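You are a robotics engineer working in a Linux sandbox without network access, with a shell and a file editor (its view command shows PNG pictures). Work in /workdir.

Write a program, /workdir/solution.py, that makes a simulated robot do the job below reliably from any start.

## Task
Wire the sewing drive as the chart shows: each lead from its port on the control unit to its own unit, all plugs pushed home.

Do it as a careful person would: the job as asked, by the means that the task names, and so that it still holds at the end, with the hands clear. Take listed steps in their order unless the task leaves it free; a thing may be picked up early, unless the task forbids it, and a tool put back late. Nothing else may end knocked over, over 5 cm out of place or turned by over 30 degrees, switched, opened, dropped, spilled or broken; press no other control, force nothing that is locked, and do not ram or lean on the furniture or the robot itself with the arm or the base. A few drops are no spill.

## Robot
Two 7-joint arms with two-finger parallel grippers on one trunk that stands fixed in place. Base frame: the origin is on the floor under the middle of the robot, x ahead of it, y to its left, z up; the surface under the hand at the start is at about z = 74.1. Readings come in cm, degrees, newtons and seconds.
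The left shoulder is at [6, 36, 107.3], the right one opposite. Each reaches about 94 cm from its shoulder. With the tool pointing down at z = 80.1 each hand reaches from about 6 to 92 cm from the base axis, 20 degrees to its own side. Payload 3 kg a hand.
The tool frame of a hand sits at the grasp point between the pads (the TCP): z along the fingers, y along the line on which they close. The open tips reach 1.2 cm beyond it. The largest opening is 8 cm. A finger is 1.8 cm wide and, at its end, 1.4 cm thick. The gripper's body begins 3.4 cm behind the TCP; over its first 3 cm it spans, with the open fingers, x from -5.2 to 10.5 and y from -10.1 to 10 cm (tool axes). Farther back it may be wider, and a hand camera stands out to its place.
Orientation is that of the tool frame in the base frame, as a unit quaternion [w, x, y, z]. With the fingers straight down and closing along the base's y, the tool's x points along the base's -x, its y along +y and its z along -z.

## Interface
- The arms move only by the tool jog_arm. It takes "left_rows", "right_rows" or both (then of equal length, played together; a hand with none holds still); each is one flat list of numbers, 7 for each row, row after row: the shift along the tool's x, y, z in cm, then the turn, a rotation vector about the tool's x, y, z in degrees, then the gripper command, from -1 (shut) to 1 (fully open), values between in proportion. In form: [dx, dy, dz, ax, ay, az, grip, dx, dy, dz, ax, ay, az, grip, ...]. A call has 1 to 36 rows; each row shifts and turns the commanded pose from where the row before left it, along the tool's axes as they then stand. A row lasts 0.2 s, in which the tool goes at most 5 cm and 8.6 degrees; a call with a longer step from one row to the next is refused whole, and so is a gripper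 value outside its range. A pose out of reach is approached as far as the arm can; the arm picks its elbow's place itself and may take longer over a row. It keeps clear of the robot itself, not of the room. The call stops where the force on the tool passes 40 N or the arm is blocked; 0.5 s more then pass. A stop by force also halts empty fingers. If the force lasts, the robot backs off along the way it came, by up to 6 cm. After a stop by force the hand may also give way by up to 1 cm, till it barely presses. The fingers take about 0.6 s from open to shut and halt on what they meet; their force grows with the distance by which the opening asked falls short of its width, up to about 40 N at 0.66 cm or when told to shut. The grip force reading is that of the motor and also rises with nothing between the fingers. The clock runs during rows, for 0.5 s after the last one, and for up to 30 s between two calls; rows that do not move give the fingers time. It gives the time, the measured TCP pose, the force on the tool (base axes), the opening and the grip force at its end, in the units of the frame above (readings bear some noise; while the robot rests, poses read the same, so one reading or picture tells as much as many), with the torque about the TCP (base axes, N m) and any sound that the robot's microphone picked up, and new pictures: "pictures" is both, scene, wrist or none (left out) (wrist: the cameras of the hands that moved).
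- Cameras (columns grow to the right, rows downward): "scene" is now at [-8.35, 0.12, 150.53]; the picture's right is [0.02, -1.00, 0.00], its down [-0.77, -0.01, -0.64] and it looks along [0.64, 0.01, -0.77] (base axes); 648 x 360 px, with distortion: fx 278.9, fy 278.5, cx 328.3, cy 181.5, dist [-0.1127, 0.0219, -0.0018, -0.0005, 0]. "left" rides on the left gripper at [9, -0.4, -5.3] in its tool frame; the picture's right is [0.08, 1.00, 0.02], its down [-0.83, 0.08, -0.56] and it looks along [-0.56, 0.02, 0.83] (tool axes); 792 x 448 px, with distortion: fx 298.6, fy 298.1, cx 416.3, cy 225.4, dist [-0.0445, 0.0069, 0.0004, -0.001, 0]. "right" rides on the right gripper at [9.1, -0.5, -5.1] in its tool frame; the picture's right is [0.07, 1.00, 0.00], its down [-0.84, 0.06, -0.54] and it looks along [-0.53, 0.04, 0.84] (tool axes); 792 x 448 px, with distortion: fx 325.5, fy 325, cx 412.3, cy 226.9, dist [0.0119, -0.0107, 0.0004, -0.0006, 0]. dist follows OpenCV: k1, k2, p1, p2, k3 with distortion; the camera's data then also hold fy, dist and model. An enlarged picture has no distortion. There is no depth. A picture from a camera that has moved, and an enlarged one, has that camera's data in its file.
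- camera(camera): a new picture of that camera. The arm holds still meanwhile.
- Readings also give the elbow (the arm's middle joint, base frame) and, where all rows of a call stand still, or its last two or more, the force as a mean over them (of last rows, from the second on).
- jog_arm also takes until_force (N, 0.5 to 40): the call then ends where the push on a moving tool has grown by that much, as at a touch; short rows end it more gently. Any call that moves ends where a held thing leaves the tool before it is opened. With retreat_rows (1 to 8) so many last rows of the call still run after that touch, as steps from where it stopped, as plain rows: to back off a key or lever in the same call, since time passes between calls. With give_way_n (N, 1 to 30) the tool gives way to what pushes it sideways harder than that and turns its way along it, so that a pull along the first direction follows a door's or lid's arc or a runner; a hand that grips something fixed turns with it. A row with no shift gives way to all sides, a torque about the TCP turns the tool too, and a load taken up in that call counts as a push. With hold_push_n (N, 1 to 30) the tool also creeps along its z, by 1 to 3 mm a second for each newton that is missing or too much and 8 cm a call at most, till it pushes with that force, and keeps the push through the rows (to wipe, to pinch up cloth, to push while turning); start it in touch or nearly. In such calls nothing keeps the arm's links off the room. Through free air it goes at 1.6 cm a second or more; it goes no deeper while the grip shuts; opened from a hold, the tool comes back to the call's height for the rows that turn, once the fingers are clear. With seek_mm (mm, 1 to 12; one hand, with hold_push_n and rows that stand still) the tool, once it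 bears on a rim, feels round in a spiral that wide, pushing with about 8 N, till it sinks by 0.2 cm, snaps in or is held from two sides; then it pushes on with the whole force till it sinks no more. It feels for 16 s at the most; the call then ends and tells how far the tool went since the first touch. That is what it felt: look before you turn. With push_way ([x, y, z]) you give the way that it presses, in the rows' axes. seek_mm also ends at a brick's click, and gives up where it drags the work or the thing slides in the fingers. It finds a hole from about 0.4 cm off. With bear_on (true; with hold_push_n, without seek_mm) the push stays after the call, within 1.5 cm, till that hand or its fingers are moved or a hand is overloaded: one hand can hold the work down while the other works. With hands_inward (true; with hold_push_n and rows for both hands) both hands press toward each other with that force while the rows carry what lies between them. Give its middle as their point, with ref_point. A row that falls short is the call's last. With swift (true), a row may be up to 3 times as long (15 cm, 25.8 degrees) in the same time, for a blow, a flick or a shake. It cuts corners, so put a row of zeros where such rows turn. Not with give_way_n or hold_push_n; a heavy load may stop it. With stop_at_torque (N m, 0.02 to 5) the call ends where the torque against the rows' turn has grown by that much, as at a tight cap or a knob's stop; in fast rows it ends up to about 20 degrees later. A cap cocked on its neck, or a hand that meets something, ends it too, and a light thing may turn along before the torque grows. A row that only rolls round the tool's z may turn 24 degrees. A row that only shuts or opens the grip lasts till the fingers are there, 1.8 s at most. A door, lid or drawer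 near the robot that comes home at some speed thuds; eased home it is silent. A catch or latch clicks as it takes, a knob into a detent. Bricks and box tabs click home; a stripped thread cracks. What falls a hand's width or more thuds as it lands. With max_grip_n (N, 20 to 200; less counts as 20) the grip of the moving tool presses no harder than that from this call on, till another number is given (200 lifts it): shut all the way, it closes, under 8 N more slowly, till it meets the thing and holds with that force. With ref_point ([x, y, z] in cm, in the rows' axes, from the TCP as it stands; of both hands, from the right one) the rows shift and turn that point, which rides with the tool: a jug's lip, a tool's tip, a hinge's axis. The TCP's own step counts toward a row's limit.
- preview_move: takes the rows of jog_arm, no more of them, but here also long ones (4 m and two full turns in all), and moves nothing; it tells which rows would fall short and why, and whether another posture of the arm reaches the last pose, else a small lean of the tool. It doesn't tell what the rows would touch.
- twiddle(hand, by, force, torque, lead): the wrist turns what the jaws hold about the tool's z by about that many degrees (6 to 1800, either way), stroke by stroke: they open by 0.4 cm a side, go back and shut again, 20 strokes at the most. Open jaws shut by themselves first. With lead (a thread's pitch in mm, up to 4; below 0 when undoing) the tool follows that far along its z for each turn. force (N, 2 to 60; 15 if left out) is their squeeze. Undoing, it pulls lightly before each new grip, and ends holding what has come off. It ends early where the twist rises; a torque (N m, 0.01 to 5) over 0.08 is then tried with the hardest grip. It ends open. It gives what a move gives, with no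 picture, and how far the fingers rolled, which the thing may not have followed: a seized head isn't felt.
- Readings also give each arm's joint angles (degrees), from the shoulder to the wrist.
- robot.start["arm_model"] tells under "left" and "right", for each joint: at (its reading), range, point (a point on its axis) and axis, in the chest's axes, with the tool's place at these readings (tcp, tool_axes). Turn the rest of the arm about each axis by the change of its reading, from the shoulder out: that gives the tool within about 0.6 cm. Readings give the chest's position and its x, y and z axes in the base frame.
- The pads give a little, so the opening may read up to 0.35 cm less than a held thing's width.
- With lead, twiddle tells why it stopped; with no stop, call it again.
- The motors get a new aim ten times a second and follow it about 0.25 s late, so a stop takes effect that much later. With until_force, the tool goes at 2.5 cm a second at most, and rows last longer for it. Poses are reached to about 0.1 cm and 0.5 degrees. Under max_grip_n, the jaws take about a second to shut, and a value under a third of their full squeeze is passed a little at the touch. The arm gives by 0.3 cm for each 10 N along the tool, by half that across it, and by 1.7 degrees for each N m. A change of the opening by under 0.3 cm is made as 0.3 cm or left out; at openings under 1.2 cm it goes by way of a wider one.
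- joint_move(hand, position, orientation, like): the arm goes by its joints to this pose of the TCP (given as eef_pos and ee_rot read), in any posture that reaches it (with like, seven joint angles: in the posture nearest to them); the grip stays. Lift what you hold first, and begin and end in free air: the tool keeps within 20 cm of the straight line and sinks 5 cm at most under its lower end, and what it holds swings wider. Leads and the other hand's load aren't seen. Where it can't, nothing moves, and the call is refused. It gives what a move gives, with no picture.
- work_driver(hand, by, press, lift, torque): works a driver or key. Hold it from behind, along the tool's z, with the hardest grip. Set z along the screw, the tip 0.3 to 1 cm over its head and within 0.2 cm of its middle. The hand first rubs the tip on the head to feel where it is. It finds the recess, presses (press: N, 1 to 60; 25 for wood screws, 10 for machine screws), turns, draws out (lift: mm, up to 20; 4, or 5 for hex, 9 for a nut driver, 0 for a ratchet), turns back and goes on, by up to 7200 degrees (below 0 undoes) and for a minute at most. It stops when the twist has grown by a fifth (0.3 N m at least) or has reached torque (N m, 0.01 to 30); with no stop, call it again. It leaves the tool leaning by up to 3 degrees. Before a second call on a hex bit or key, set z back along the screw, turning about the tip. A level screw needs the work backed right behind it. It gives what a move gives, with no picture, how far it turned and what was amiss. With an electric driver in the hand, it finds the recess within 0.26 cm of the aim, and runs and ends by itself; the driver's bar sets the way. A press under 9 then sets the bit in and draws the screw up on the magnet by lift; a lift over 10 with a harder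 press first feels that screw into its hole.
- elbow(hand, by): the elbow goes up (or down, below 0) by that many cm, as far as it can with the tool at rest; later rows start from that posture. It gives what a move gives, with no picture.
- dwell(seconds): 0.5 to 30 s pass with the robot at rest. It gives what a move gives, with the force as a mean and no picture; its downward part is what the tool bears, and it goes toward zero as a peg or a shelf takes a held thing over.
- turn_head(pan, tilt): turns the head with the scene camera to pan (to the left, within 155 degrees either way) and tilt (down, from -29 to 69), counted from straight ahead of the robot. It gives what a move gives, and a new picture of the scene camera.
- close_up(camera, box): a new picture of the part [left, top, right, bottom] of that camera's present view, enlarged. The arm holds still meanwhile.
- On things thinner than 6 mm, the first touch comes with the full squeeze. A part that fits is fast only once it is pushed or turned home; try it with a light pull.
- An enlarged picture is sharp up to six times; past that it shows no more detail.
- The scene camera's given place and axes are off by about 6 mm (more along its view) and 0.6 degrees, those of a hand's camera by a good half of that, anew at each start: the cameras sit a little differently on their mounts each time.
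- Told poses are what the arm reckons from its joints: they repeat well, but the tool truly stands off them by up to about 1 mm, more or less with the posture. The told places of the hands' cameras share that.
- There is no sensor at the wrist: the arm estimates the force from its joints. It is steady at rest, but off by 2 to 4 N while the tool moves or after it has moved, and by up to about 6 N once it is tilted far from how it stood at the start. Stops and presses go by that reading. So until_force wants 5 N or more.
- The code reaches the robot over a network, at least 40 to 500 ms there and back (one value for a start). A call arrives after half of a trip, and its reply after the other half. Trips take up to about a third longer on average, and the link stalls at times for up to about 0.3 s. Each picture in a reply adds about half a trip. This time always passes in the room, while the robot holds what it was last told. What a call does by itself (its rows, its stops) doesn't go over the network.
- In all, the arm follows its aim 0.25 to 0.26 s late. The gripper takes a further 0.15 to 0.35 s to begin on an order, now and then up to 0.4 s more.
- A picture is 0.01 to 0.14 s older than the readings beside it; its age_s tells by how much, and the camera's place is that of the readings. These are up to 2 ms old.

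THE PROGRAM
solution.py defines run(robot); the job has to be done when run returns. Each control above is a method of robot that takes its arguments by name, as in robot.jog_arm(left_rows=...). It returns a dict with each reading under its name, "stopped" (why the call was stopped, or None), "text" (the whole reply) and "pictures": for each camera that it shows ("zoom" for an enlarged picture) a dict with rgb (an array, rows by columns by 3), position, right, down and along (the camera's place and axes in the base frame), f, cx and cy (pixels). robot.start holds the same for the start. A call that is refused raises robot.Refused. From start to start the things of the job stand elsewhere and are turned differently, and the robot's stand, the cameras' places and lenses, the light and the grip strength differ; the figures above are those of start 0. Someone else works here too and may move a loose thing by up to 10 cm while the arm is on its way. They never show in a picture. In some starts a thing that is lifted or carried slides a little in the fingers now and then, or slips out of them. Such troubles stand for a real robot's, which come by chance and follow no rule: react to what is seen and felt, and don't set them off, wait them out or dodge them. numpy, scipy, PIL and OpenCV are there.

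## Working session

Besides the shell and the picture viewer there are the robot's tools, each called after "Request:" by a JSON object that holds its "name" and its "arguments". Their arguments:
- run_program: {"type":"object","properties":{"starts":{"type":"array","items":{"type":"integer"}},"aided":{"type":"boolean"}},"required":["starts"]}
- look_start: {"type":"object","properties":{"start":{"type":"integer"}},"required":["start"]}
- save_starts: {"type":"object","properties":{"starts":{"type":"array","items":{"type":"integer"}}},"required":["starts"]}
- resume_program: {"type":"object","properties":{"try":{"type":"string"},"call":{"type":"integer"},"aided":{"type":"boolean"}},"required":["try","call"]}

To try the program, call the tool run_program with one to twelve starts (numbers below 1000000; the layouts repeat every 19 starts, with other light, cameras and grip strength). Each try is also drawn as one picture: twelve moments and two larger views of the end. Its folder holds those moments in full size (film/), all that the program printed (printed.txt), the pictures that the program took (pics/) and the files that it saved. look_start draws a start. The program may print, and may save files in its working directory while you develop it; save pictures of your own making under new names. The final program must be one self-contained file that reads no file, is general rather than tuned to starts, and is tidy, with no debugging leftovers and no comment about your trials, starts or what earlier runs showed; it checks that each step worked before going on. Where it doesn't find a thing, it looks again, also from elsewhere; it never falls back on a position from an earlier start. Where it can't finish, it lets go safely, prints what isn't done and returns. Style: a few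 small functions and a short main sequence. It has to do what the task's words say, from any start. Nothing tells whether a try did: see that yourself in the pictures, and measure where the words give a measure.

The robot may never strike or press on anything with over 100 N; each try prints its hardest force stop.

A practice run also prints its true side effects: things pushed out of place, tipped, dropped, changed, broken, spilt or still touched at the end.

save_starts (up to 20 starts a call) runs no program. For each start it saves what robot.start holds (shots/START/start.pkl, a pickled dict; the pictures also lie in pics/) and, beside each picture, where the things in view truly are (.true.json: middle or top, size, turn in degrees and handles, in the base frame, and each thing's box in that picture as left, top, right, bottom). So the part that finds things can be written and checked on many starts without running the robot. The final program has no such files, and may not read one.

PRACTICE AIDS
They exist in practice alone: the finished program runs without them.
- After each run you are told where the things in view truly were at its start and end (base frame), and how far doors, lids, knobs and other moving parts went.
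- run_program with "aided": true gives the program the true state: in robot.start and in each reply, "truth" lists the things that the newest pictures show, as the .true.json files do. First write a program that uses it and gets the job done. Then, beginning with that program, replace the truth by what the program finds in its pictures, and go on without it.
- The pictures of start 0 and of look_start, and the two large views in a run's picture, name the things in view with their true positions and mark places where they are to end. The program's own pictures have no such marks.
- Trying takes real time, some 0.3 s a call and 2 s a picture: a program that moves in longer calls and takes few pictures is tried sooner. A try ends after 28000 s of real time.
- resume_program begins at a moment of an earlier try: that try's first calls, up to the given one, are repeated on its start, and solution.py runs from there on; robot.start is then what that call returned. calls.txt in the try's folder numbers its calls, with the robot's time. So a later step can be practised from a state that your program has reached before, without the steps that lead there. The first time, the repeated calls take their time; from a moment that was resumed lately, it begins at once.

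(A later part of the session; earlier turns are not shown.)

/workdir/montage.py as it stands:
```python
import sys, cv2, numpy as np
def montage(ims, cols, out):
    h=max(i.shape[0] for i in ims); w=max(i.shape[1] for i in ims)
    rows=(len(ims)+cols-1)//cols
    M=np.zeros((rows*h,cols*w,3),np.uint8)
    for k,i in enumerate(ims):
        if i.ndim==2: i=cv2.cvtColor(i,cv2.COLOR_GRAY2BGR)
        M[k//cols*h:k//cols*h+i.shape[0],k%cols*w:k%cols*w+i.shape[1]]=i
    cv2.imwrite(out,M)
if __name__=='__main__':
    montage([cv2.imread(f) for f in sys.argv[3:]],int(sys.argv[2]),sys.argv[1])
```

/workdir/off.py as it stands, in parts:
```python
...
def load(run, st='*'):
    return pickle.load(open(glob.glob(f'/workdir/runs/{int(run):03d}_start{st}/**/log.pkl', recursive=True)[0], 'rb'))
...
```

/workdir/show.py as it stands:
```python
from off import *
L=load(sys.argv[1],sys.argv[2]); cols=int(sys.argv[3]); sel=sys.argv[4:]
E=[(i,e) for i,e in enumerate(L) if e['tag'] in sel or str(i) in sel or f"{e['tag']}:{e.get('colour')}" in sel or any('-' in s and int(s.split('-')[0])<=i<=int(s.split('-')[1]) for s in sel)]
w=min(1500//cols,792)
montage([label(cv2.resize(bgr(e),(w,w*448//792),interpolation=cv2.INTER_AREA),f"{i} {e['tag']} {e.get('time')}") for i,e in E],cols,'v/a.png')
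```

View /workdir/start0/pics/000_scene.png

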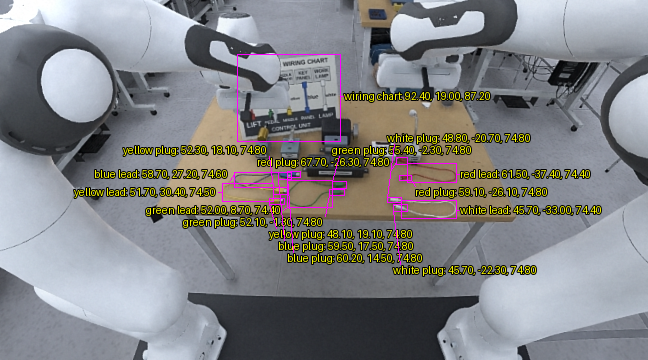

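```bash
cd /workdir && ls runs/021_start17 runs/021_start17/film; cat runs/021_start17/*/notes.txt 2>/dev/null || cat runs/021_start17/notes.txt | cut -c1-220
```

```text
runs/021_start17:
calls.txt
film
film.png
log.pkl
notes.txt
pics
printed.txt
solution.py

runs/021_start17/film:
00_0s.png
01_60s.png
02_101s.png
03_164s.png
04_273s.png
05_389s.png
06_604s.png
07_798s.png
08_984s.png
09_1216s.png
10_1428s.png
11_1729s.png
   7.3 socket 0.45 [-0.05  0.66  1.1 ] -1.0
   7.3 socket 0.53 [ 0.23  0.5  -0.39] -0.0
   7.3 socket 0.84 [ 0.24 -0.49 -0.4 ] -0.0
   7.3 ['red', 'green', 'yellow', 'blue', 'white'] 1.0914842956627366 [52.18258825  1.1583191  74.40875936]
  13.5 survey yellow [([42.3, 24.1, 75.4], 0.52), ([33.9, 16.9, 75.2], 0.5)]
  13.5 survey green [([36.6, -12.3, 75.2], 0.5), ([40.9, -12.6, 75.0], 0.47)]
  13.5 survey blue [([51.9, 25.5, 75.1], 0.5), ([44.3, 21.4, 75.1], 0.49)]
  13.5 survey red [([43.4, -19.9, 75.1], 0.57), ([48.4, -16.2, 75.5], 0.57)]
  13.5 survey white [([34.7, -21.8, 75.3], 0.81), ([38.6, -21.0, 75.3], 0.79)]
  13.5 choices [(0.1, np.float64(3.1)), (0.01, np.float64(3.1))]
  29.8 close [([42.33, 24.07, 75.43], -1.0), ([33.86, 16.94, 75.24], 0.44)]
  29.8 choices [(12.1, np.float64(3.1)), (1.48, np.float64(3.1))]
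  35.3 down 0.04 3.055523302626652 [ 0. -0. -1.]
  36.5 picked 1.83
  67.9 far 0.71 [ 0.1 -0.7  0.4] [176.   3.  -3.]
  69.8 near [0.7  0.62 0.61 0.7 ] [174.   2.  -3.] #14 true [ 0.08 -0.05 -0.29] tilt 4/3 yaw -1
  69.8    joints [40, -29, -13, 107, -6, 101, -85] [32, 25, 25, 112, -72, 16, 43]
  74.5 before #15 true [ 0.13 -0.14 -0.28] tilt 4/3 yaw 0
  74.5    joints [39, 37, 24, 96, -69, 29, 44]
  76.8 held [0.59 0.59 0.59 0.55 0.55] 1.92 [-0.14 -0.06 -0.24] [ 2. -1. -0.] #16 true [ 0.14 -0.   -0.09] tilt 21/21 yaw -3
 115.7 far 0.55 [ 1.4 -0.5  2. ] [147.  45. -42.]
 117.5 near [0.56 0.54 0.54 0.56] [152.  43. -46.] #20 true [-0.11  0.07 -0.01] tilt 59/57 yaw -3
 117.5    joints [35, 25, 25, 110, -67, 18, 39] [-99, 53, 136, 112, -36, 109, -72]
 122.0 before #21 true [-1.11 -0.46  1.72] tilt 59/57 yaw -6
 122.0    joints [23, 47, 46, 89, -36, 38, -5]
 124.8 SETBACK the fingers missed the hanging yellow plug [] 
 124.8    joints [23, 46, 46, 90, -36, 37, -5] [-99, 53, 136, 112, -36, 109, -72]
 152.4 far 0.42 [ 1.9 -0.4  2. ] [ 95. -53.   4.]
 154.2 near [0.37 0.38 0.4  0.41] [-116.   84.   26.] #25 true [-0.   -0.43  0.07] tilt 85/55 yaw 84
 154.2    joints [34, 26, 26, 109, -67, 19, 39] [-99, 53, 136, 111, -36, 109, -73]
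 178.4 far 0.5 [-0.2 -1.6  1.7] [155. -30. -45.]
 180.1 near [0.56 0.71 0.71 0.53] [-97. -38.  36.] #28 true [ 0.09 -0.1  -0.05] tilt 51/50 yaw -3
 180.1    joints [39, 22, 21, 114, -68, 16, 42] [-120, 50, 149, 120, -24, 104, -15]
 185.8 SETBACK the hanging plug faces the wrong way [] 
 185.8    joints [11, -31, -11, 159, -7, 51, 4] [-120, 50, 149, 120, -24, 104, -15]
 210.7 far 0.61 [ 1.2 -0.5  1.8] [142.  42. -33.]
 212.6 near [0.61 0.61 0.57 0.6 ] [143.  41. -34.] #32 true [-0.1   0.06 -0.11] tilt 51/50 yaw -0
 212.6    joints [34, 25, 26, 111, -69, 18, 41] [-98, 54, 136, 112, -36, 109, -72]
 236.6 far 0.66 [2.2 0.6 1.5] [-178.   40.  -35.]
 238.4 near [0.55 0.57 0.56 0.57] [ -3. -40.  29.] #35 true [-0.51 -0.3  -0.36] tilt 48/50 yaw 3
 238.4    joints [38, 26, 21, 109, -66, 17, 39] [-84, 57, 132, 106, -43, 113, -103]
 244.1 before #36 true [ 2.08 -0.39  1.29] tilt 48/50 yaw -5
 244.1    joints [26, 47, 42, 87, -29, 36, 3]
 247.1 SETBACK the fingers missed the hanging yellow plug [] 
 247.1    joints [26, 47, 42, 88, -29, 36, 3] [-84, 57, 132, 106, -43, 113, -103]
 275.0 far 0.48 [ 2.2 -0.5  1.9] [81. 46. 12.]
 277.7 near [0.61 0.61 0.61 0.54] [145.  43. -39.] #40 true [-0.05  0.09 -0.21] tilt 55/54 yaw 2
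 277.7    joints [35, 26, 26, 109, -68, 19, 40] [-97, 55, 136, 111, -37, 110, -72]
 303.0 far 0.57 [2.8 0.8 1.3] [53.  9. 47.]
 304.9 near [0.45 0.42 0.41 0.43] [65. 22. 47.] #43 true [-0.41  0.8  -0.59] tilt 50/54 yaw -63
 304.9    joints [38, 27, 21, 107, -65, 17, 37] [-84, 58, 133, 107, -43, 113, -100]
 311.3 SETBACK the hanging plug faces the wrong way [] 
 311.3    joints [6, -31, -6, 160, -4, 52, 2] [-84, 58, 133, 107, -43, 113, -100]
 333.9 far 0.43 [ 1.8 -0.6  1.6] [ 96. -57.   5.]
 335.7 near [0.41 0.41 0.35 0.41] [ 45. -83. -44.] #47 true [-0.1   0.34  0.36] tilt 85/54 yaw -78
 335.7    joints [36, 26, 25, 109, -68, 19, 40] [-96, 55, 136, 111, -37, 110, -71]
 359.3 far 0.63 [ 0.6 -1.4  1.5] [ 95.  39. -32.]
 361.1 near [0.6  0.6  0.49 0.61] [-81. -39.  34.] #50 true [ 0.09 -0.   -0.08] tilt 50/49 yaw -2
 361.1    joints [40, 23, 20, 112, -67, 16, 42] [-112, 53, 144, 118, -29, 107, -30]
 366.7 SETBACK the hanging plug faces the wrong way [] 
 366.7    joints [11, -32, -12, 159, -8, 52, 5] [-112, 53, 144, 118, -29, 107, -30]
 390.2 far 0.58 [ 1.7 -0.6  1.7] [ 6. -2. 49.]
 392.0 near [0.57 0.57 0.63 0.63] [141.  41. -32.] #54 true [-0.02  0.11 -0.17] tilt 50/49 yaw 2
 392.0    joints [35, 25, 25, 110, -68, 18, 40] [-95, 56, 136, 111, -38, 111, -70]
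 415.3 far 0.64 [1.4 0.5 1.5] [61. 16. 47.]
 417.1 near [0.61 0.61 0.67 0.67] [-174.   36.  -35.] #57 true [ 0.1   0.14 -0.18] tilt 49/49 yaw -4
 417.1    joints [38, 25, 21, 110, -65, 16, 38] [-81, 59, 132, 106, -44, 115, -103]
 421.8 before #58 true [-2.06  0.22  1.42] tilt 49/47 yaw -14
 421.8    joints [30, 42, 36, 90, -33, 34, 16]
 425.1 SETBACK the fingers missed the hanging yellow plug [] 
 425.1    joints [30, 42, 36, 90, -33, 34, 16] [-81, 59, 132, 106, -44, 115, -103]
 457.1 survey yellow [([32.7, -28.3, 74.9], 0.42), ([40.8, -29.0, 75.6], 0.42)]
 457.1 survey green [([36.7, -12.7, 75.2], 0.51), ([40.8, -12.7, 75.3], 0.47)]
 457.1 survey blue [([44.7, 21.3, 75.2], 0.59), ([51.8, 25.5, 75.1], 0.52)]
 457.1 survey red [([48.5, -16.1, 75.3], 0.57), ([43.4, -19.7, 75.3], 0.55)]
 457.1 survey white [([34.6, -21.8, 75.5], 0.81), ([38.6, -21.1, 75.5], 0.79)]
 457.1 choices [(0.08, np.float64(3.1)), (0.78, 1.6)]
 471.9 close [([36.86, -12.23, 75.14], 0.42), ([41.02, -12.23, 74.72], 0.42)]
 471.9 choices [(1.73, np.float64(3.1)), (1.07, np.float64(3.1))]
 478.3 down 0.33 3.055523302626652 [-0.02  0.26 -0.97]
 479.6 picked 1.86
 512.2 far 0.66 [ 0.6  0.  -0. ] [-1. -0. -2.]
 514.0 near [0.68 0.68 0.55 0.7 ] [180.   0.   3.] #71 true [ 0.1   0.08 -0.03] tilt 3/2 yaw 1
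 514.0    joints [35, 26, 24, 111, -73, 17, 44] [9, -24, -7, 102, -3, 102, -109]
 518.3 before #72 true [ 0.1   0.08 -0.03] tilt 3/2 yaw 1
 518.3    joints [39, 38, 22, 98, -78, 16, 46]
 520.2 held [0.38 0.39 0.39 0.35 0.33] 1.92 [-0.25  0.01 -0.07] [-8.  0. -3.] #73 true [-0.01  0.02 -0.06] tilt 20/19 yaw 9
 558.5 far 0.49 [ 1.4  0.3 -0.8] [ 5.  1. -6.]
 560.2 near [0.3  0.27 0.3  0.3 ] [ 10.   3. -41.] #77 true [-0.07 -0.52  0.13] tilt 41/3 yaw 7
 560.2    joints [-96, 53, 135, 111, -37, 109, -73] [35, 28, 24, 109, -74, 18, 45]
 565.2 before #78 true [-0.08 -0.41  0.  ] tilt 41/3 yaw 7
 565.2    joints [12, 57, 53, 91, -151, 10, 85]
 566.9 held [0.29 0.23 0.26 0.27 0.25] 1.89 [ 1.36 -0.    0.31] [  2.   0. -60.] #79 true [-0.83  0.14  0.8 ] tilt 84/17 yaw 0
 610.0 far 0.63 [ 1.8 -0.5 -0.9] [17.  0. -3.]
 611.8 near [0.6  0.6  0.54 0.6 ] [23.  1. -3.] #83 true [-0.66  0.31  0.05] tilt 3/4 yaw -7
 611.8    joints [-94, 55, 134, 110, -38, 110, -71] [34, 29, 25, 108, -74, 18, 44]
 616.2 before #84 true [-0.67  0.21 -0.05] tilt 3/4 yaw -7
 616.2    joints [31, 44, 29, 95, -71, 9, 23]
 618.1 held [0.34 0.45 0.44 0.44 0.44] 1.92 [-0.93 -0.06 -0.03] [ 0. -1.  3.] #85 true [ 0.1   0.07 -0.08] tilt 20/20 yaw -1
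 628.0    joints [-108, -39, 118, 137, -55, -23, 84] [-64, 32, 89, 145, -31, 23, -31]
 628.0 socket 0.84 [-0.31  0.01  0.04] 0.5
 628.0 held [0.42 0.44 0.44 0.42 0.42] 1.92 [-0.54  0.   -0.14] [ 2. -0.  3.] #88 true [ 0.26 -0.09 -0.1 ] tilt 3/2 yaw -1
 632.7 push 10 [-0.01  0.    1.21] [0.0, 0.7, 0.5] None
 633.7 held [0.43 0.43 0.43 0.4  0.43] 1.92 [-0.5   0.07 -0.12] [ 2. -0.  3.] #90 true [ 0.23 -0.08 -0.07] tilt 1/1 yaw -2
 637.9 push 10 [ 0.02 -0.02  1.35] [-1.5, 0.7, 0.5] None
 639.1 held [0.45 0.43 0.42 0.45 0.41] 1.92 [-0.54  0.01 -0.12] [ 1. -1.  3.] #92 true [ 0.23 -0.08 -0.08] tilt 0/1 yaw -1
 644.2 push 10 [ 0.09 -0.05  0.53] [-0.8, 0.5, 1.1] None
 646.1 push 20 [ 0.08 -0.07  0.2 ] [-3.2, 2.1, 1.6] None
 648.7 push 30 [ 0.06 -0.02 -0.01] [-0.2, 0.5, 0.4] snap
 652.0 seated #94 true [ 0.33 -0.06 -0.12] tilt 0/1 yaw -1
 662.3    joints [13, 29, 32, 120, -84, 37, 112] [-135, 54, 119, 153, -48, 70, 19]
 662.3 socket 0.83 [ 0.06 -0.11  0.13] 1.1
 662.3 held [0.52 0.52 0.52 0.52 0.52] 1.92 [-0.98 -0.04  0.04] [2. 0. 6.] #97 true [ 0.11 -0.   -0.15] tilt 6/3 yaw -2
 668.8 push 10 [-0.03  0.02  1.19] [-2.7, -0.2, 2.7] None
 669.8 held [0.47 0.54 0.54 0.54 0.44] 1.92 [-1.04 -0.02 -0.04] [2. 0. 3.] #99 true [ 0.17  0.02 -0.13] tilt 2/3 yaw -2
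 674.1 push 10 [-0.05  0.05  1.23] [-2.1, 0.2, -0.4] None
 675.3 held [0.46 0.46 0.51 0.51 0.43] 1.92 [-1.1  -0.03 -0.03] [ 2. -0.  4.] #101 true [ 0.24  0.01 -0.13] tilt 1/0 yaw -1
 680.8 push 10 [0.06 0.03 0.31] [-2.4, -1.6, 0.4] None
 683.0 push 20 [ 0.08  0.04 -0.09] [0.1, -1.1, 0.3] snap
 686.3 seated #103 true [ 0.29  0.1  -0.2 ] tilt 0/0 yaw -2
 704.8 survey yellow [([32.8, -28.3, 74.9], 0.45), ([40.8, -28.9, 75.8], 0.43)]
 704.8 survey blue [([44.8, 21.3, 75.1], 0.59), ([51.7, 25.5, 75.2], 0.51)]
 704.8 survey red [([48.5, -16.1, 75.3], 0.56), ([43.3, -19.8, 75.3], 0.55)]
 704.8 survey white [([34.7, -21.7, 75.4], 0.81), ([38.6, -21.1, 75.4], 0.76)]
 704.8 choices [(0.0, np.float64(3.1)), (0.31, np.float64(3.1))]
 719.3 close [([44.71, 21.21, 75.21], 0.54), ([51.73, 25.47, 75.16], -1.0)]
 719.3 choices [(1.0, np.float64(3.1)), (12.31, np.float64(3.1))]
 724.3 down 0.03 3.055523302626652 [-0. -0. -1.]
 725.6 picked 1.83
 755.9 far 0.66 [ 0.2  1.6 -0.2] [32. -2.  0.]
 757.9 near [0.7  0.7  0.64 0.69] [23. -1.  1.] #114 true [-0.22  0.14 -0.08] tilt 1/2 yaw 7
 757.9    joints [26, -28, -4, 108, -2, 100, -90] [35, 25, 25, 112, -75, 18, 48]
 762.5 before #115 true [-0.22  0.14 -0.08] tilt 1/2 yaw 7
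 762.5    joints [32, 40, 29, 99, -69, 13, 24]
 764.2 held [0.41 0.51 0.52 0.47 0.43] 1.92 [-0.37 -0.03 -0.01] [ 2. -0.  6.] #116 true [ 0.1  -0.02 -0.08] tilt 21/20 yaw -3
 802.4 far 0.56 [ 1.5 -0.5  1.8] [ 10. -21.  42.]
 804.3 near [0.53 0.52 0.55 0.55] [146.  44. -18.] #120 true [ 0.06  0.16 -0.12] tilt 47/48 yaw -2
 804.3    joints [33, 25, 27, 110, -68, 19, 40] [-98, 54, 137, 112, -36, 109, -72]
 828.9 far 0.6 [1.6 0.6 1.6] [  9. -40.  25.]
 830.8 near [0.61 0.6  0.6  0.62] [-175.   42.  -17.] #123 true [ 0.02  0.14 -0.18] tilt 45/48 yaw -7
 830.8    joints [37, 25, 22, 110, -66, 17, 38] [-85, 57, 132, 107, -42, 112, -100]
 836.3 before #124 true [-2.35  0.06  0.79] tilt 45/47 yaw -20
 836.3    joints [26, 44, 40, 90, -30, 34, 12]
 839.5 SETBACK the fingers missed the hanging blue plug [] 
 839.5    joints [26, 44, 40, 91, -30, 34, 12] [-85, 57, 132, 107, -42, 112, -100]
 867.1 far 0.48 [ 1.3 -0.3  1.9] [27. -2. 55.]
 868.9 near [0.46 0.47 0.52 0.5 ] [141.  49. -17.] #128 true [-0.11  0.12 -0.14] tilt 51/52 yaw 6
 868.9    joints [35, 25, 25, 110, -68, 18, 40] [-97, 54, 136, 112, -37, 110, -72]
 892.6 far 0.52 [1.3 0.6 1.9] [71.  4. 51.]
 895.2 near [0.53 0.53 0.58 0.58] [-171.   47.  -19.] #131 true [-0.06  0.15 -0.18] tilt 50/52 yaw -3
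 895.2    joints [38, 24, 20, 110, -65, 16, 38] [-83, 58, 132, 106, -43, 113, -104]
 899.4 before #132 true [-2.31  0.01  0.77] tilt 50/51 yaw -16
 899.4    joints [27, 43, 39, 91, -28, 32, 15]
 902.7 SETBACK the fingers missed the hanging blue plug [] 
 902.7    joints [27, 43, 39, 91, -28, 32, 15] [-83, 58, 132, 106, -43, 113, -104]
 929.6 far 0.52 [ 1.5 -0.3  1.7] [28. -0. 48.]
 931.3 near [0.53 0.56 0.56 0.56] [139.  46. -14.] #136 true [ 0.02  0.24 -0.2 ] tilt 48/47 yaw 5
 931.3    joints [34, 25, 27, 110, -68, 19, 40] [-97, 55, 137, 112, -37, 110, -71]
 955.5 far 0.59 [1.2 0.8 1.7] [72.  6. 49.]
 957.2 near [0.62 0.62 0.62 0.62] [-173.   44.  -21.] #139 true [-0.09  0.06 -0.19] tilt 48/47 yaw -2
 957.2    joints [37, 24, 21, 111, -66, 16, 38] [-82, 58, 132, 106, -44, 114, -105]
 962.3 before #140 true [-2.49  0.08  1.04] tilt 48/46 yaw -14
 962.3    joints [27, 43, 39, 91, -30, 33, 14]
 965.3 SETBACK the fingers missed the hanging blue plug [] 
 965.3    joints [27, 44, 40, 91, -30, 33, 14] [-82, 58, 132, 106, -44, 114, -105]
 992.0 far 0.49 [ 1.7 -0.4  1.7] [-40. -47.  16.]
 993.8 near [0.52 0.52 0.48 0.52] [-26. -47.  27.] #144 true [-0.1  -0.14 -0.23] tilt 52/51 yaw -7
 993.8    joints [34, 26, 26, 110, -68, 19, 40] [-97, 55, 137, 112, -37, 110, -70]
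 998.4 before #145 true [1.85 0.21 1.35] tilt 52/51 yaw -17
 998.4    joints [21, 50, 50, 86, -30, 41, -9]
1001.7 SETBACK the fingers missed the hanging blue plug [] 
1001.7    joints [21, 50, 50, 87, -30, 40, -9] [-97, 55, 137, 112, -37, 110, -70]
1031.6 far 0.52 [ 1.4 -0.3  1.7] [136.  49. -13.]
1033.3 near [0.52 0.52 0.5  0.51] [139.  48. -15.] #149 true [-0.03  0.1  -0.17] tilt 50/51 yaw 8
1033.3    joints [34, 25, 26, 110, -69, 18, 41] [-96, 55, 136, 111, -37, 110, -71]
1057.6 far 0.45 [1.2 0.7 1.6] [-14.  42. -64.]
1060.2 near [0.43 0.43 0.4  0.44] [163. -39.  63.] #152 true [-0.18 -0.14 -0.09] tilt 69/51 yaw 25
1060.2    joints [38, 24, 21, 111, -65, 16, 38] [-81, 59, 132, 106, -44, 114, -105]
1065.4 before #153 true [-0.53 -0.17 -0.82] tilt 69/51 yaw 21
1065.4    joints [10, 55, 57, 96, -159, 21, 71]
1068.0 held [0.16 0.1  0.09 0.09 0.17] 4.29 [ 0.26 -0.03 -0.71] [-12.  -8.  68.] #154 true [0.13 0.59 0.47] tilt 62/52 yaw 18
1111.1 survey yellow [([37.1, -34.7, 75.6], 0.45), ([32.6, -28.3, 75.0], 0.41)]
1111.1 survey blue [([42.0, -1.8, 75.1], 0.61), ([39.3, -18.8, 75.2], 0.45)]
1111.1 survey red [([48.5, -16.1, 75.3], 0.58), ([43.5, -19.6, 75.0], 0.56)]
1111.1 survey white [([34.3, -21.9, 75.3], 0.8), ([38.8, -21.3, 75.4], 0.78)]
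1111.1 choices [(0.0, np.float64(2.6)), (0.1, np.float64(2.6))]
1124.0 close [([48.59, -16.03, 75.13], 0.53), ([43.48, -19.61, 75.01], -1.0)]
1124.0 choices [(1.0, np.float64(2.6)), (12.1, np.float64(2.6))]
1128.9 down 0.06 2.618929584361558 [ 0.  0. -1.]
1130.2 picked 1.35
1162.5 far 0.73 [0.1 0.8 0.1] [-17.  -1.  -1.]
1165.0 near [0.72 0.71 0.72 0.7 ] [71. -2.  0.] #167 true [-0.12  0.03  0.18] tilt 2/1 yaw -57
1165.0    joints [34, 25, 24, 112, -73, 16, 44] [21, -30, 0, 109, 0, 101, -91]
1169.6 before #168 true [-0.12  0.03  0.18] tilt 2/1 yaw -57
1169.6    joints [38, 37, 23, 98, -74, 18, 43]
1171.1 held [0.3  0.41 0.41 0.41 0.41] 1.47 [-0.21  0.06 -0.05] [ 0. -0. 15.] #169 true [0.01 0.02 0.13] tilt 22/19 yaw 9
1211.0 far 0.48 [1.5 1.3 2.9] [60. 52. 42.]
1212.8 near [0.4  0.41 0.41 0.41] [-163.    4.  -63.] #173 true [-0.14 -0.05  0.22] tilt 63/62 yaw 45
1212.8    joints [-96, 53, 135, 109, -37, 110, -73] [33, 24, 28, 110, -66, 20, 38]
1217.2 before #174 true [-0.14 -0.05  0.22] tilt 63/62 yaw 45
1217.2    joints [48, 38, 23, 89, -72, 49, 36]
1218.9 held [0.26 0.2  0.14 0.34 0.36] 1.35 [ 0.53 -0.02 -0.13] [-3. -6. 56.] #175 true [-0.43 -0.   -0.12] tilt 74/64 yaw 64
1264.3 far 0.65 [2.2 3.6 3. ] [  2. -27.  37.]
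1266.2 near [0.65 0.67 0.65 0.64] [37.  2. 43.] #179 true [-0.16 -0.06  0.03] tilt 43/45 yaw 16
1266.2    joints [31, 26, 27, 108, -62, 18, 32] [-99, 48, 137, 102, -33, 113, -76]
1271.1 before #180 true [ 0.99 -1.24  1.27] tilt 43/44 yaw 9
1271.1    joints [28, 44, 39, 86, -37, 38, 9]
1274.2 SETBACK the fingers missed the hanging red plug [] 
1274.2    joints [28, 44, 38, 86, -37, 38, 9] [-99, 48, 137, 102, -33, 113, -76]
1301.5 far 0.61 [2.4 3.5 3.1] [131.  42.  -5.]
1304.2 near [0.63 0.63 0.64 0.66] [-105.  -30.  -31.] #184 true [ 0.15 -0.14 -0.02] tilt 42/45 yaw -22
1304.2    joints [31, 26, 27, 108, -63, 18, 32] [-99, 48, 137, 102, -33, 113, -76]
1309.9 before #185 true [0.19 1.52 1.2 ] tilt 42/45 yaw -31
1309.9    joints [28, 44, 39, 85, -37, 38, 9]
1313.3 SETBACK the fingers missed the hanging red plug [] 
1313.3    joints [28, 44, 39, 86, -37, 38, 8] [-99, 48, 137, 102, -33, 113, -76]
1339.6 far 0.6 [2.5 3.5 3. ] [132.  41.  -4.]
1341.5 near [0.63 0.63 0.63 0.67] [-106.  -29.  -31.] #189 true [ 0.12 -0.08  0.06] tilt 42/45 yaw -23
1341.5    joints [31, 27, 27, 107, -63, 18, 32] [-98, 48, 137, 102, -33, 113, -76]
1346.2 before #190 true [-0.01  1.29  1.29] tilt 42/46 yaw -31
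1346.2    joints [28, 44, 39, 86, -38, 38, 9]
1349.4 SETBACK the fingers missed the hanging red plug [] 
1349.4    joints [28, 44, 39, 86, -38, 38, 10] [-98, 48, 137, 102, -33, 113, -76]
1376.1 far 0.61 [2.2 3.5 3. ] [71. 30. 33.]
1378.0 near [0.67 0.64 0.65 0.64] [37.  3. 44.] #194 true [-0.19 -0.04 -0.02] tilt 44/45 yaw 16
1378.0    joints [31, 26, 27, 108, -63, 17, 32] [-99, 47, 137, 102, -33, 113, -76]
1382.5 before #195 true [ 1.03 -1.25  1.35] tilt 44/44 yaw 9
1382.5    joints [28, 44, 39, 86, -37, 38, 9]
1385.8 SETBACK the fingers missed the hanging red plug [] 
1385.8    joints [28, 44, 39, 86, -37, 38, 9] [-99, 47, 137, 102, -33, 113, -76]
1419.8 survey yellow [([36.4, -34.2, 75.8], 0.53), ([41.8, -28.9, 75.5], 0.44)]
1419.8 survey blue [([42.2, -1.9, 75.3], 0.64), ([39.2, -18.7, 75.1], 0.4)]
1419.8 survey red [([47.2, -32.4, 75.4], 0.49)]
1419.8 survey white [([34.3, -21.9, 75.3], 0.8), ([38.8, -21.2, 75.2], 0.79)]
1419.8 choices [(0.0, np.float64(2.6)), (0.72, 1.6)]
1432.9 close [([34.39, -21.76, 75.13], 0.7), ([38.93, -20.99, 75.04], 0.65)]
1432.9 choices [(1.04, np.float64(2.6)), (0.71, 1.6)]
1438.6 down 0.15 1.6 [ 0.  0. -1.]
1439.7 picked 0.63
1471.4 far 0.34 [-0.2 -0.5  0.5] [31. -3.  6.]
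1474.0 near [0.35 0.35 0.35 0.35] [-149.    3.   -6.] #208 true [-0.1   0.15  0.08] tilt 6/8 yaw -63
1474.0    joints [35, 24, 24, 113, -72, 16, 44] [-19, -33, 22, 108, 12, 103, -109]
1478.1 before #209 true [-0.1   0.15  0.08] tilt 6/8 yaw -63
1478.1    joints [37, 37, 27, 99, -62, 24, 34]
1479.6 held [0.26 0.2  0.18 0.19 0.28] 1.38 [ 1.13  0.09 -0.8 ] [ 1.  5. 78.] #210 true [-1.    0.03 -0.8 ] tilt 82/18 yaw -35
1521.6 far 0.27 [ 1.7 -4.1  0.4] [ 63. -19. -10.]
1523.7 near [0.22 0.29 0.24 0.2 ] [142. -78.  46.] #214 true [ 4.14 -8.58  0.84] tilt 82/45 yaw -85
1523.7    joints [-92, 46, 135, 93, -34, 118, -77] [31, 28, 24, 108, -68, 15, 37]
1530.0 before #215 true [ 4.15 -8.48  0.82] tilt 82/44 yaw -85
1530.0    joints [12, 56, 49, 86, -138, 5, 93]
1533.2 SETBACK the fingers missed the hanging white plug [] 
1533.2    joints [-92, 46, 135, 93, -34, 118, -77] [12, 56, 49, 86, -138, 5, 93]
1564.1 far 0.32 [ 4.1 -3.6  1.4] [58. -0.  1.]
1566.2 near [0.21 0.19 0.19 0.2 ] [ 69. -27.  -0.] #219 true [3.55 1.25 7.69] tilt 27/44 yaw -12
1566.2    joints [-92, 46, 135, 94, -34, 118, -77] [31, 31, 27, 103, -65, 19, 33]
1566.2 SETBACK the hanging white plug is not to be seen ['take_hanging_plug:636'] 
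1566.2    joints [-92, 46, 135, 94, -34, 118, -77] [31, 31, 27, 103, -65, 19, 33]
1593.7 far 0.32 [ 4.6 -3.6  0.9] [57. -1.  0.]
1595.7 near [0.21 0.21 0.18 0.17] [ 64. -17.  -2.] #223 true [3.04 3.04 7.49] tilt 17/44 yaw -5
1595.7    joints [-92, 46, 135, 93, -34, 118, -77] [33, 32, 24, 102, -65, 18, 33]
1595.7 SETBACK the hanging white plug is not to be seen ['take_hanging_plug:636'] 
1595.7    joints [-92, 46, 135, 93, -34, 118, -77] [33, 32, 24, 102, -65, 18, 33]
1623.4 far 0.3 [ 5.3 -3.5  0.5] [ 57. -14. -10.]
1625.7 near [0.19 0.19 0.18 0.23] [-131.   20.    7.] #227 true [-2.22 -3.32  7.85] tilt 21/44 yaw 10
1625.7    joints [-92, 45, 135, 93, -34, 118, -77] [33, 34, 25, 100, -65, 20, 33]
1625.7 SETBACK the hanging white plug is not to be seen ['take_hanging_plug:636'] 
1625.7    joints [-92, 45, 135, 93, -34, 118, -77] [33, 34, 25, 100, -65, 20, 33]
1653.0 far 0.33 [-1.  -4.2  3.9] [ 50. -31. -28.]
1654.9 near [0.23 0.23 0.26 0.24] [-173.   10.   81.] #231 true [-5.41 -3.92 -1.66] tilt 81/44 yaw 52
1654.9    joints [-92, 46, 135, 93, -35, 118, -77] [26, 21, 28, 114, -62, 15, 32]
1660.0 before #232 true [-5.41 -3.92 -1.66] tilt 81/44 yaw 51
1660.0    joints [8, 51, 51, 92, -135, 4, 93]
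1663.2 SETBACK the fingers missed the hanging white plug [] 
1663.2    joints [-92, 46, 135, 93, -35, 118, -77] [8, 51, 51, 92, -135, 4, 93]
1695.6 far 0.3 [ 5.4 -3.5  0.1] [ 59. -11.  -9.]
1697.7 near [0.2  0.2  0.17 0.18] [ 60. -17. -11.] #236 true [3.7  3.12 9.54] tilt 20/44 yaw -1
1697.7    joints [-92, 46, 135, 93, -35, 118, -77] [33, 34, 26, 100, -67, 20, 34]
1697.7 SETBACK the hanging white plug is not to be seen ['take_hanging_plug:636'] 
1697.7    joints [-92, 46, 135, 93, -35, 118, -77] [33, 34, 26, 100, -67, 20, 34]
1728.5 real 2612 cpu 147
```

```bash
cd /workdir && python -c "
from off import *
L=load(21,17)
print([(i,e['tag'],e['colour']) for i,e in enumerate(L)])
"; python show.py 21 17 3 s_set_down s_wire
```

```text
[(0, 'calibrate', None), (1, 'calibrate', None), (2, 'run', None), (3, 'run', None), (4, 'run', None), (5, 'survey', 'yellow'), (6, 'survey', 'yellow'), (7, 'survey', 'yellow'), (8, 'survey', 'yellow'), (9, 'pick_up', 'yellow'), (10, 'pick_up', 'yellow'), (11, 'd_pick_up', 'yellow'), (12, 'find_hanging_plug', 'yellow'), (13, 'find_hanging_plug', 'yellow'), (14, 'find_hanging_plug', 'yellow'), (15, 'd_take_hanging_plug', 'yellow'), (16, 'measure_held_plug', 'yellow'), (17, 's_set_down', 'yellow'), (18, 'find_hanging_plug', 'yellow'), (19, 'find_hanging_plug', 'yellow'), (20, 'find_hanging_plug', 'yellow'), (21, 'd_take_hanging_plug', 'yellow'), (22, 's_wire', 'yellow'), (23, 'find_hanging_plug', 'yellow'), (24, 'find_hanging_plug', 'yellow'), (25, 'find_hanging_plug', 'yellow'), (26, 'find_hanging_plug', 'yellow'), (27, 'find_hanging_plug', 'yellow'), (28, 'find_hanging_plug', 'yellow'), (29, 's_wire', 'yellow'), (30, 'find_hanging_plug', 'yellow'), (31, 'find_hanging_plug', 'yellow'), (32, 'find_hanging_plug', 'yellow'), (33, 'find_hanging_plug',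 'yellow'), (34, 'find_hanging_plug', 'yellow'), (35, 'find_hanging_plug', 'yellow'), (36, 'd_take_hanging_plug', 'yellow'), (37, 's_wire', 'yellow'), (38, 'find_hanging_plug', 'yellow'), (39, 'find_hanging_plug', 'yellow'), (40, 'find_hanging_plug', 'yellow'), (41, 'find_hanging_plug', 'yellow'), (42, 'find_hanging_plug', 'yellow'), (43, 'find_hanging_plug', 'yellow'), (44, 's_wire', 'yellow'), (45, 'find_hanging_plug', 'yellow'), (46, 'find_hanging_plug', 'yellow'), (47, 'find_hanging_plug', 'yellow'), (48, 'find_hanging_plug', 'yellow'), (49, 'find_hanging_plug', 'yellow'), (50, 'find_hanging_plug', 'yellow'), (51, 's_wire', 'yellow'), (52, 'find_hanging_plug', 'yellow'), (53, 'find_hanging_plug', 'yellow'), (54, 'find_hanging_plug', 'yellow'), (55, 'find_hanging_plug', 'yellow'), (56, 'find_hanging_plug', 'yellow'), (57, 'find_hanging_plug', 'yellow'), (58, 'd_take_hanging_plug', 'yellow'), (59, 's_wire', 'yellow'), (60, 's_set_down', 'yellow'), (61, 's_wire', 'yellow'), (62, 'survey', 'green'), (63, 'survey', 'green'), (64, 'survey', 'green'), (65, 'survey', 'green'), (66, 'pick_up', 'green'), (67, 'pick_up', 'green'), (68, 'd_pick_up', 'green'), (69, 'find_hanging_plug', 'green'), (70, 'find_hanging_plug', 'green'), (71, 'find_hanging_plug', 'green'), (72, 'd_take_hanging_plug', 'green'), (73, 'measure_held_plug', 'green'), (74, 's_set_down', 'green'), (75, 'find_hanging_plug', 'green'), (76, 'find_hanging_plug', 'green'), (77, 'find_hanging_plug', 'green'), (78, 'd_take_hanging_plug', 'green'), (79, 'measure_held_plug', 'green'), (80, 's_set_down', 'green'), (81, 'find_hanging_plug', 'green'), (82, 'find_hanging_plug', 'green'), (83, 'find_hanging_plug', 'green'), (84, 'd_take_hanging_plug', 'green'), (85, 'measure_held_plug', 'green'), (86, 'approach', 'green'),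 (87, 'approach', 'green'), (88, 'measure_held_plug', 'green'), (89, 'd_plug_in', 'green'), (90, 'measure_held_plug', 'green'), (91, 'd_plug_in', 'green'), (92, 'measure_held_plug', 'green'), (93, 'd_plug_in', 'green'), (94, 'd_plug_in', 'green'), (95, 'approach', 'green'), (96, 'approach', 'green'), (97, 'measure_held_plug', 'green'), (98, 'd_plug_in', 'green'), (99, 'measure_held_plug', 'green'), (100, 'd_plug_in', 'green'), (101, 'measure_held_plug', 'green'), (102, 'd_plug_in', 'green'), (103, 'd_plug_in', 'green'), (104, 's_wire', 'green'), (105, 'survey', 'blue'), (106, 'survey', 'blue'), (107, 'survey', 'blue'), (108, 'survey', 'blue'), (109, 'pick_up', 'blue'), (110, 'pick_up', 'blue'), (111, 'd_pick_up', 'blue'), (112, 'find_hanging_plug', 'blue'), (113, 'find_hanging_plug', 'blue'), (114, 'find_hanging_plug', 'blue'), (115, 'd_take_hanging_plug', 'blue'), (116, 'measure_held_plug', 'blue'), (117, 's_set_down', 'blue'), (118, 'find_hanging_plug', 'blue'), (119, 'find_hanging_plug', 'blue'), (120, 'find_hanging_plug', 'blue'), (121, 'find_hanging_plug', 'blue'), (122, 'find_hanging_plug', 'blue'), (123, 'find_hanging_plug', 'blue'), (124, 'd_take_hanging_plug', 'blue'), (125, 's_wire', 'blue'), (126, 'find_hanging_plug', 'blue'), (127, 'find_hanging_plug', 'blue'), (128, 'find_hanging_plug', 'blue'), (129, 'find_hanging_plug', 'blue'), (130, 'find_hanging_plug', 'blue'), (131, 'find_hanging_plug', 'blue'), (132, 'd_take_hanging_plug', 'blue'), (133, 's_wire', 'blue'), (134, 'find_hanging_plug', 'blue'), (135, 'find_hanging_plug', 'blue'), (136, 'find_hanging_plug', 'blue'), (137, 'find_hanging_plug', 'blue'), (138, 'find_hanging_plug', 'blue'), (139, 'find_hanging_plug', 'blue'), (140, 'd_take_hanging_plug', 'blue'), (141, 's_wire', 'blue'), (142, 'find_hanging_plug',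 'blue'), (143, 'find_hanging_plug', 'blue'), (144, 'find_hanging_plug', 'blue'), (145, 'd_take_hanging_plug', 'blue'), (146, 's_wire', 'blue'), (147, 'find_hanging_plug', 'blue'), (148, 'find_hanging_plug', 'blue'), (149, 'find_hanging_plug', 'blue'), (150, 'find_hanging_plug', 'blue'), (151, 'find_hanging_plug', 'blue'), (152, 'find_hanging_plug', 'blue'), (153, 'd_take_hanging_plug', 'blue'), (154, 'measure_held_plug', 'blue'), (155, 's_set_down', 'blue'), (156, 's_set_down', 'blue'), (157, 's_wire', 'blue'), (158, 'survey', 'red'), (159, 'survey', 'red'), (160, 'survey', 'red'), (161, 'survey', 'red'), (162, 'pick_up', 'red'), (163, 'pick_up', 'red'), (164, 'd_pick_up', 'red'), (165, 'find_hanging_plug', 'red'), (166, 'find_hanging_plug', 'red'), (167, 'find_hanging_plug', 'red'), (168, 'd_take_hanging_plug', 'red'), (169, 'measure_held_plug', 'red'), (170, 's_set_down', 'red'), (171, 'find_hanging_plug', 'red'), (172, 'find_hanging_plug', 'red'), (173, 'find_hanging_plug', 'red'), (174, 'd_take_hanging_plug', 'red'), (175, 'measure_held_plug', 'red'), (176, 's_set_down', 'red'), (177, 'find_hanging_plug', 'red'), (178, 'find_hanging_plug', 'red'), (179, 'find_hanging_plug', 'red'), (180, 'd_take_hanging_plug', 'red'), (181, 's_wire', 'red'), (182, 'find_hanging_plug', 'red'), (183, 'find_hanging_plug', 'red'), (184, 'find_hanging_plug', 'red'), (185, 'd_take_hanging_plug', 'red'), (186, 's_wire', 'red'), (187, 'find_hanging_plug', 'red'), (188, 'find_hanging_plug', 'red'), (189, 'find_hanging_plug', 'red'), (190, 'd_take_hanging_plug', 'red'), (191, 's_wire', 'red'), (192, 'find_hanging_plug', 'red'), (193, 'find_hanging_plug', 'red'), (194, 'find_hanging_plug', 'red'), (195, 'd_take_hanging_plug', 'red'), (196, 's_wire', 'red'), (197, 's_set_down', 'red'), (198, 's_wire',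 'red'), (199, 'survey', 'white'), (200, 'survey', 'white'), (201, 'survey', 'white'), (202, 'survey', 'white'), (203, 'pick_up', 'white'), (204, 'pick_up', 'white'), (205, 'd_pick_up', 'white'), (206, 'find_hanging_plug', 'white'), (207, 'find_hanging_plug', 'white'), (208, 'find_hanging_plug', 'white'), (209, 'd_take_hanging_plug', 'white'), (210, 'measure_held_plug', 'white'), (211, 's_set_down', 'white'), (212, 'find_hanging_plug', 'white'), (213, 'find_hanging_plug', 'white'), (214, 'find_hanging_plug', 'white'), (215, 'd_take_hanging_plug', 'white'), (216, 's_wire', 'white'), (217, 'find_hanging_plug', 'white'), (218, 'find_hanging_plug', 'white'), (219, 'find_hanging_plug', 'white'), (220, 's_wire', 'white'), (221, 'find_hanging_plug', 'white'), (222, 'find_hanging_plug', 'white'), (223, 'find_hanging_plug', 'white'), (224, 's_wire', 'white'), (225, 'find_hanging_plug', 'white'), (226, 'find_hanging_plug', 'white'), (227, 'find_hanging_plug', 'white'), (228, 's_wire', 'white'), (229, 'find_hanging_plug', 'white'), (230, 'find_hanging_plug', 'white'), (231, 'find_hanging_plug', 'white'), (232, 'd_take_hanging_plug', 'white'), (233, 's_wire', 'white'), (234, 'find_hanging_plug', 'white'), (235, 'find_hanging_plug', 'white'), (236, 'find_hanging_plug', 'white'), (237, 's_wire', 'white'), (238, 's_set_down', 'white'), (239, 's_wire', 'white')]
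```

```bash
cd /workdir && python show.py 21 17 3 17 80 86 87 88 94 103 104 12 14 15 16
```

```text
(no output)
```

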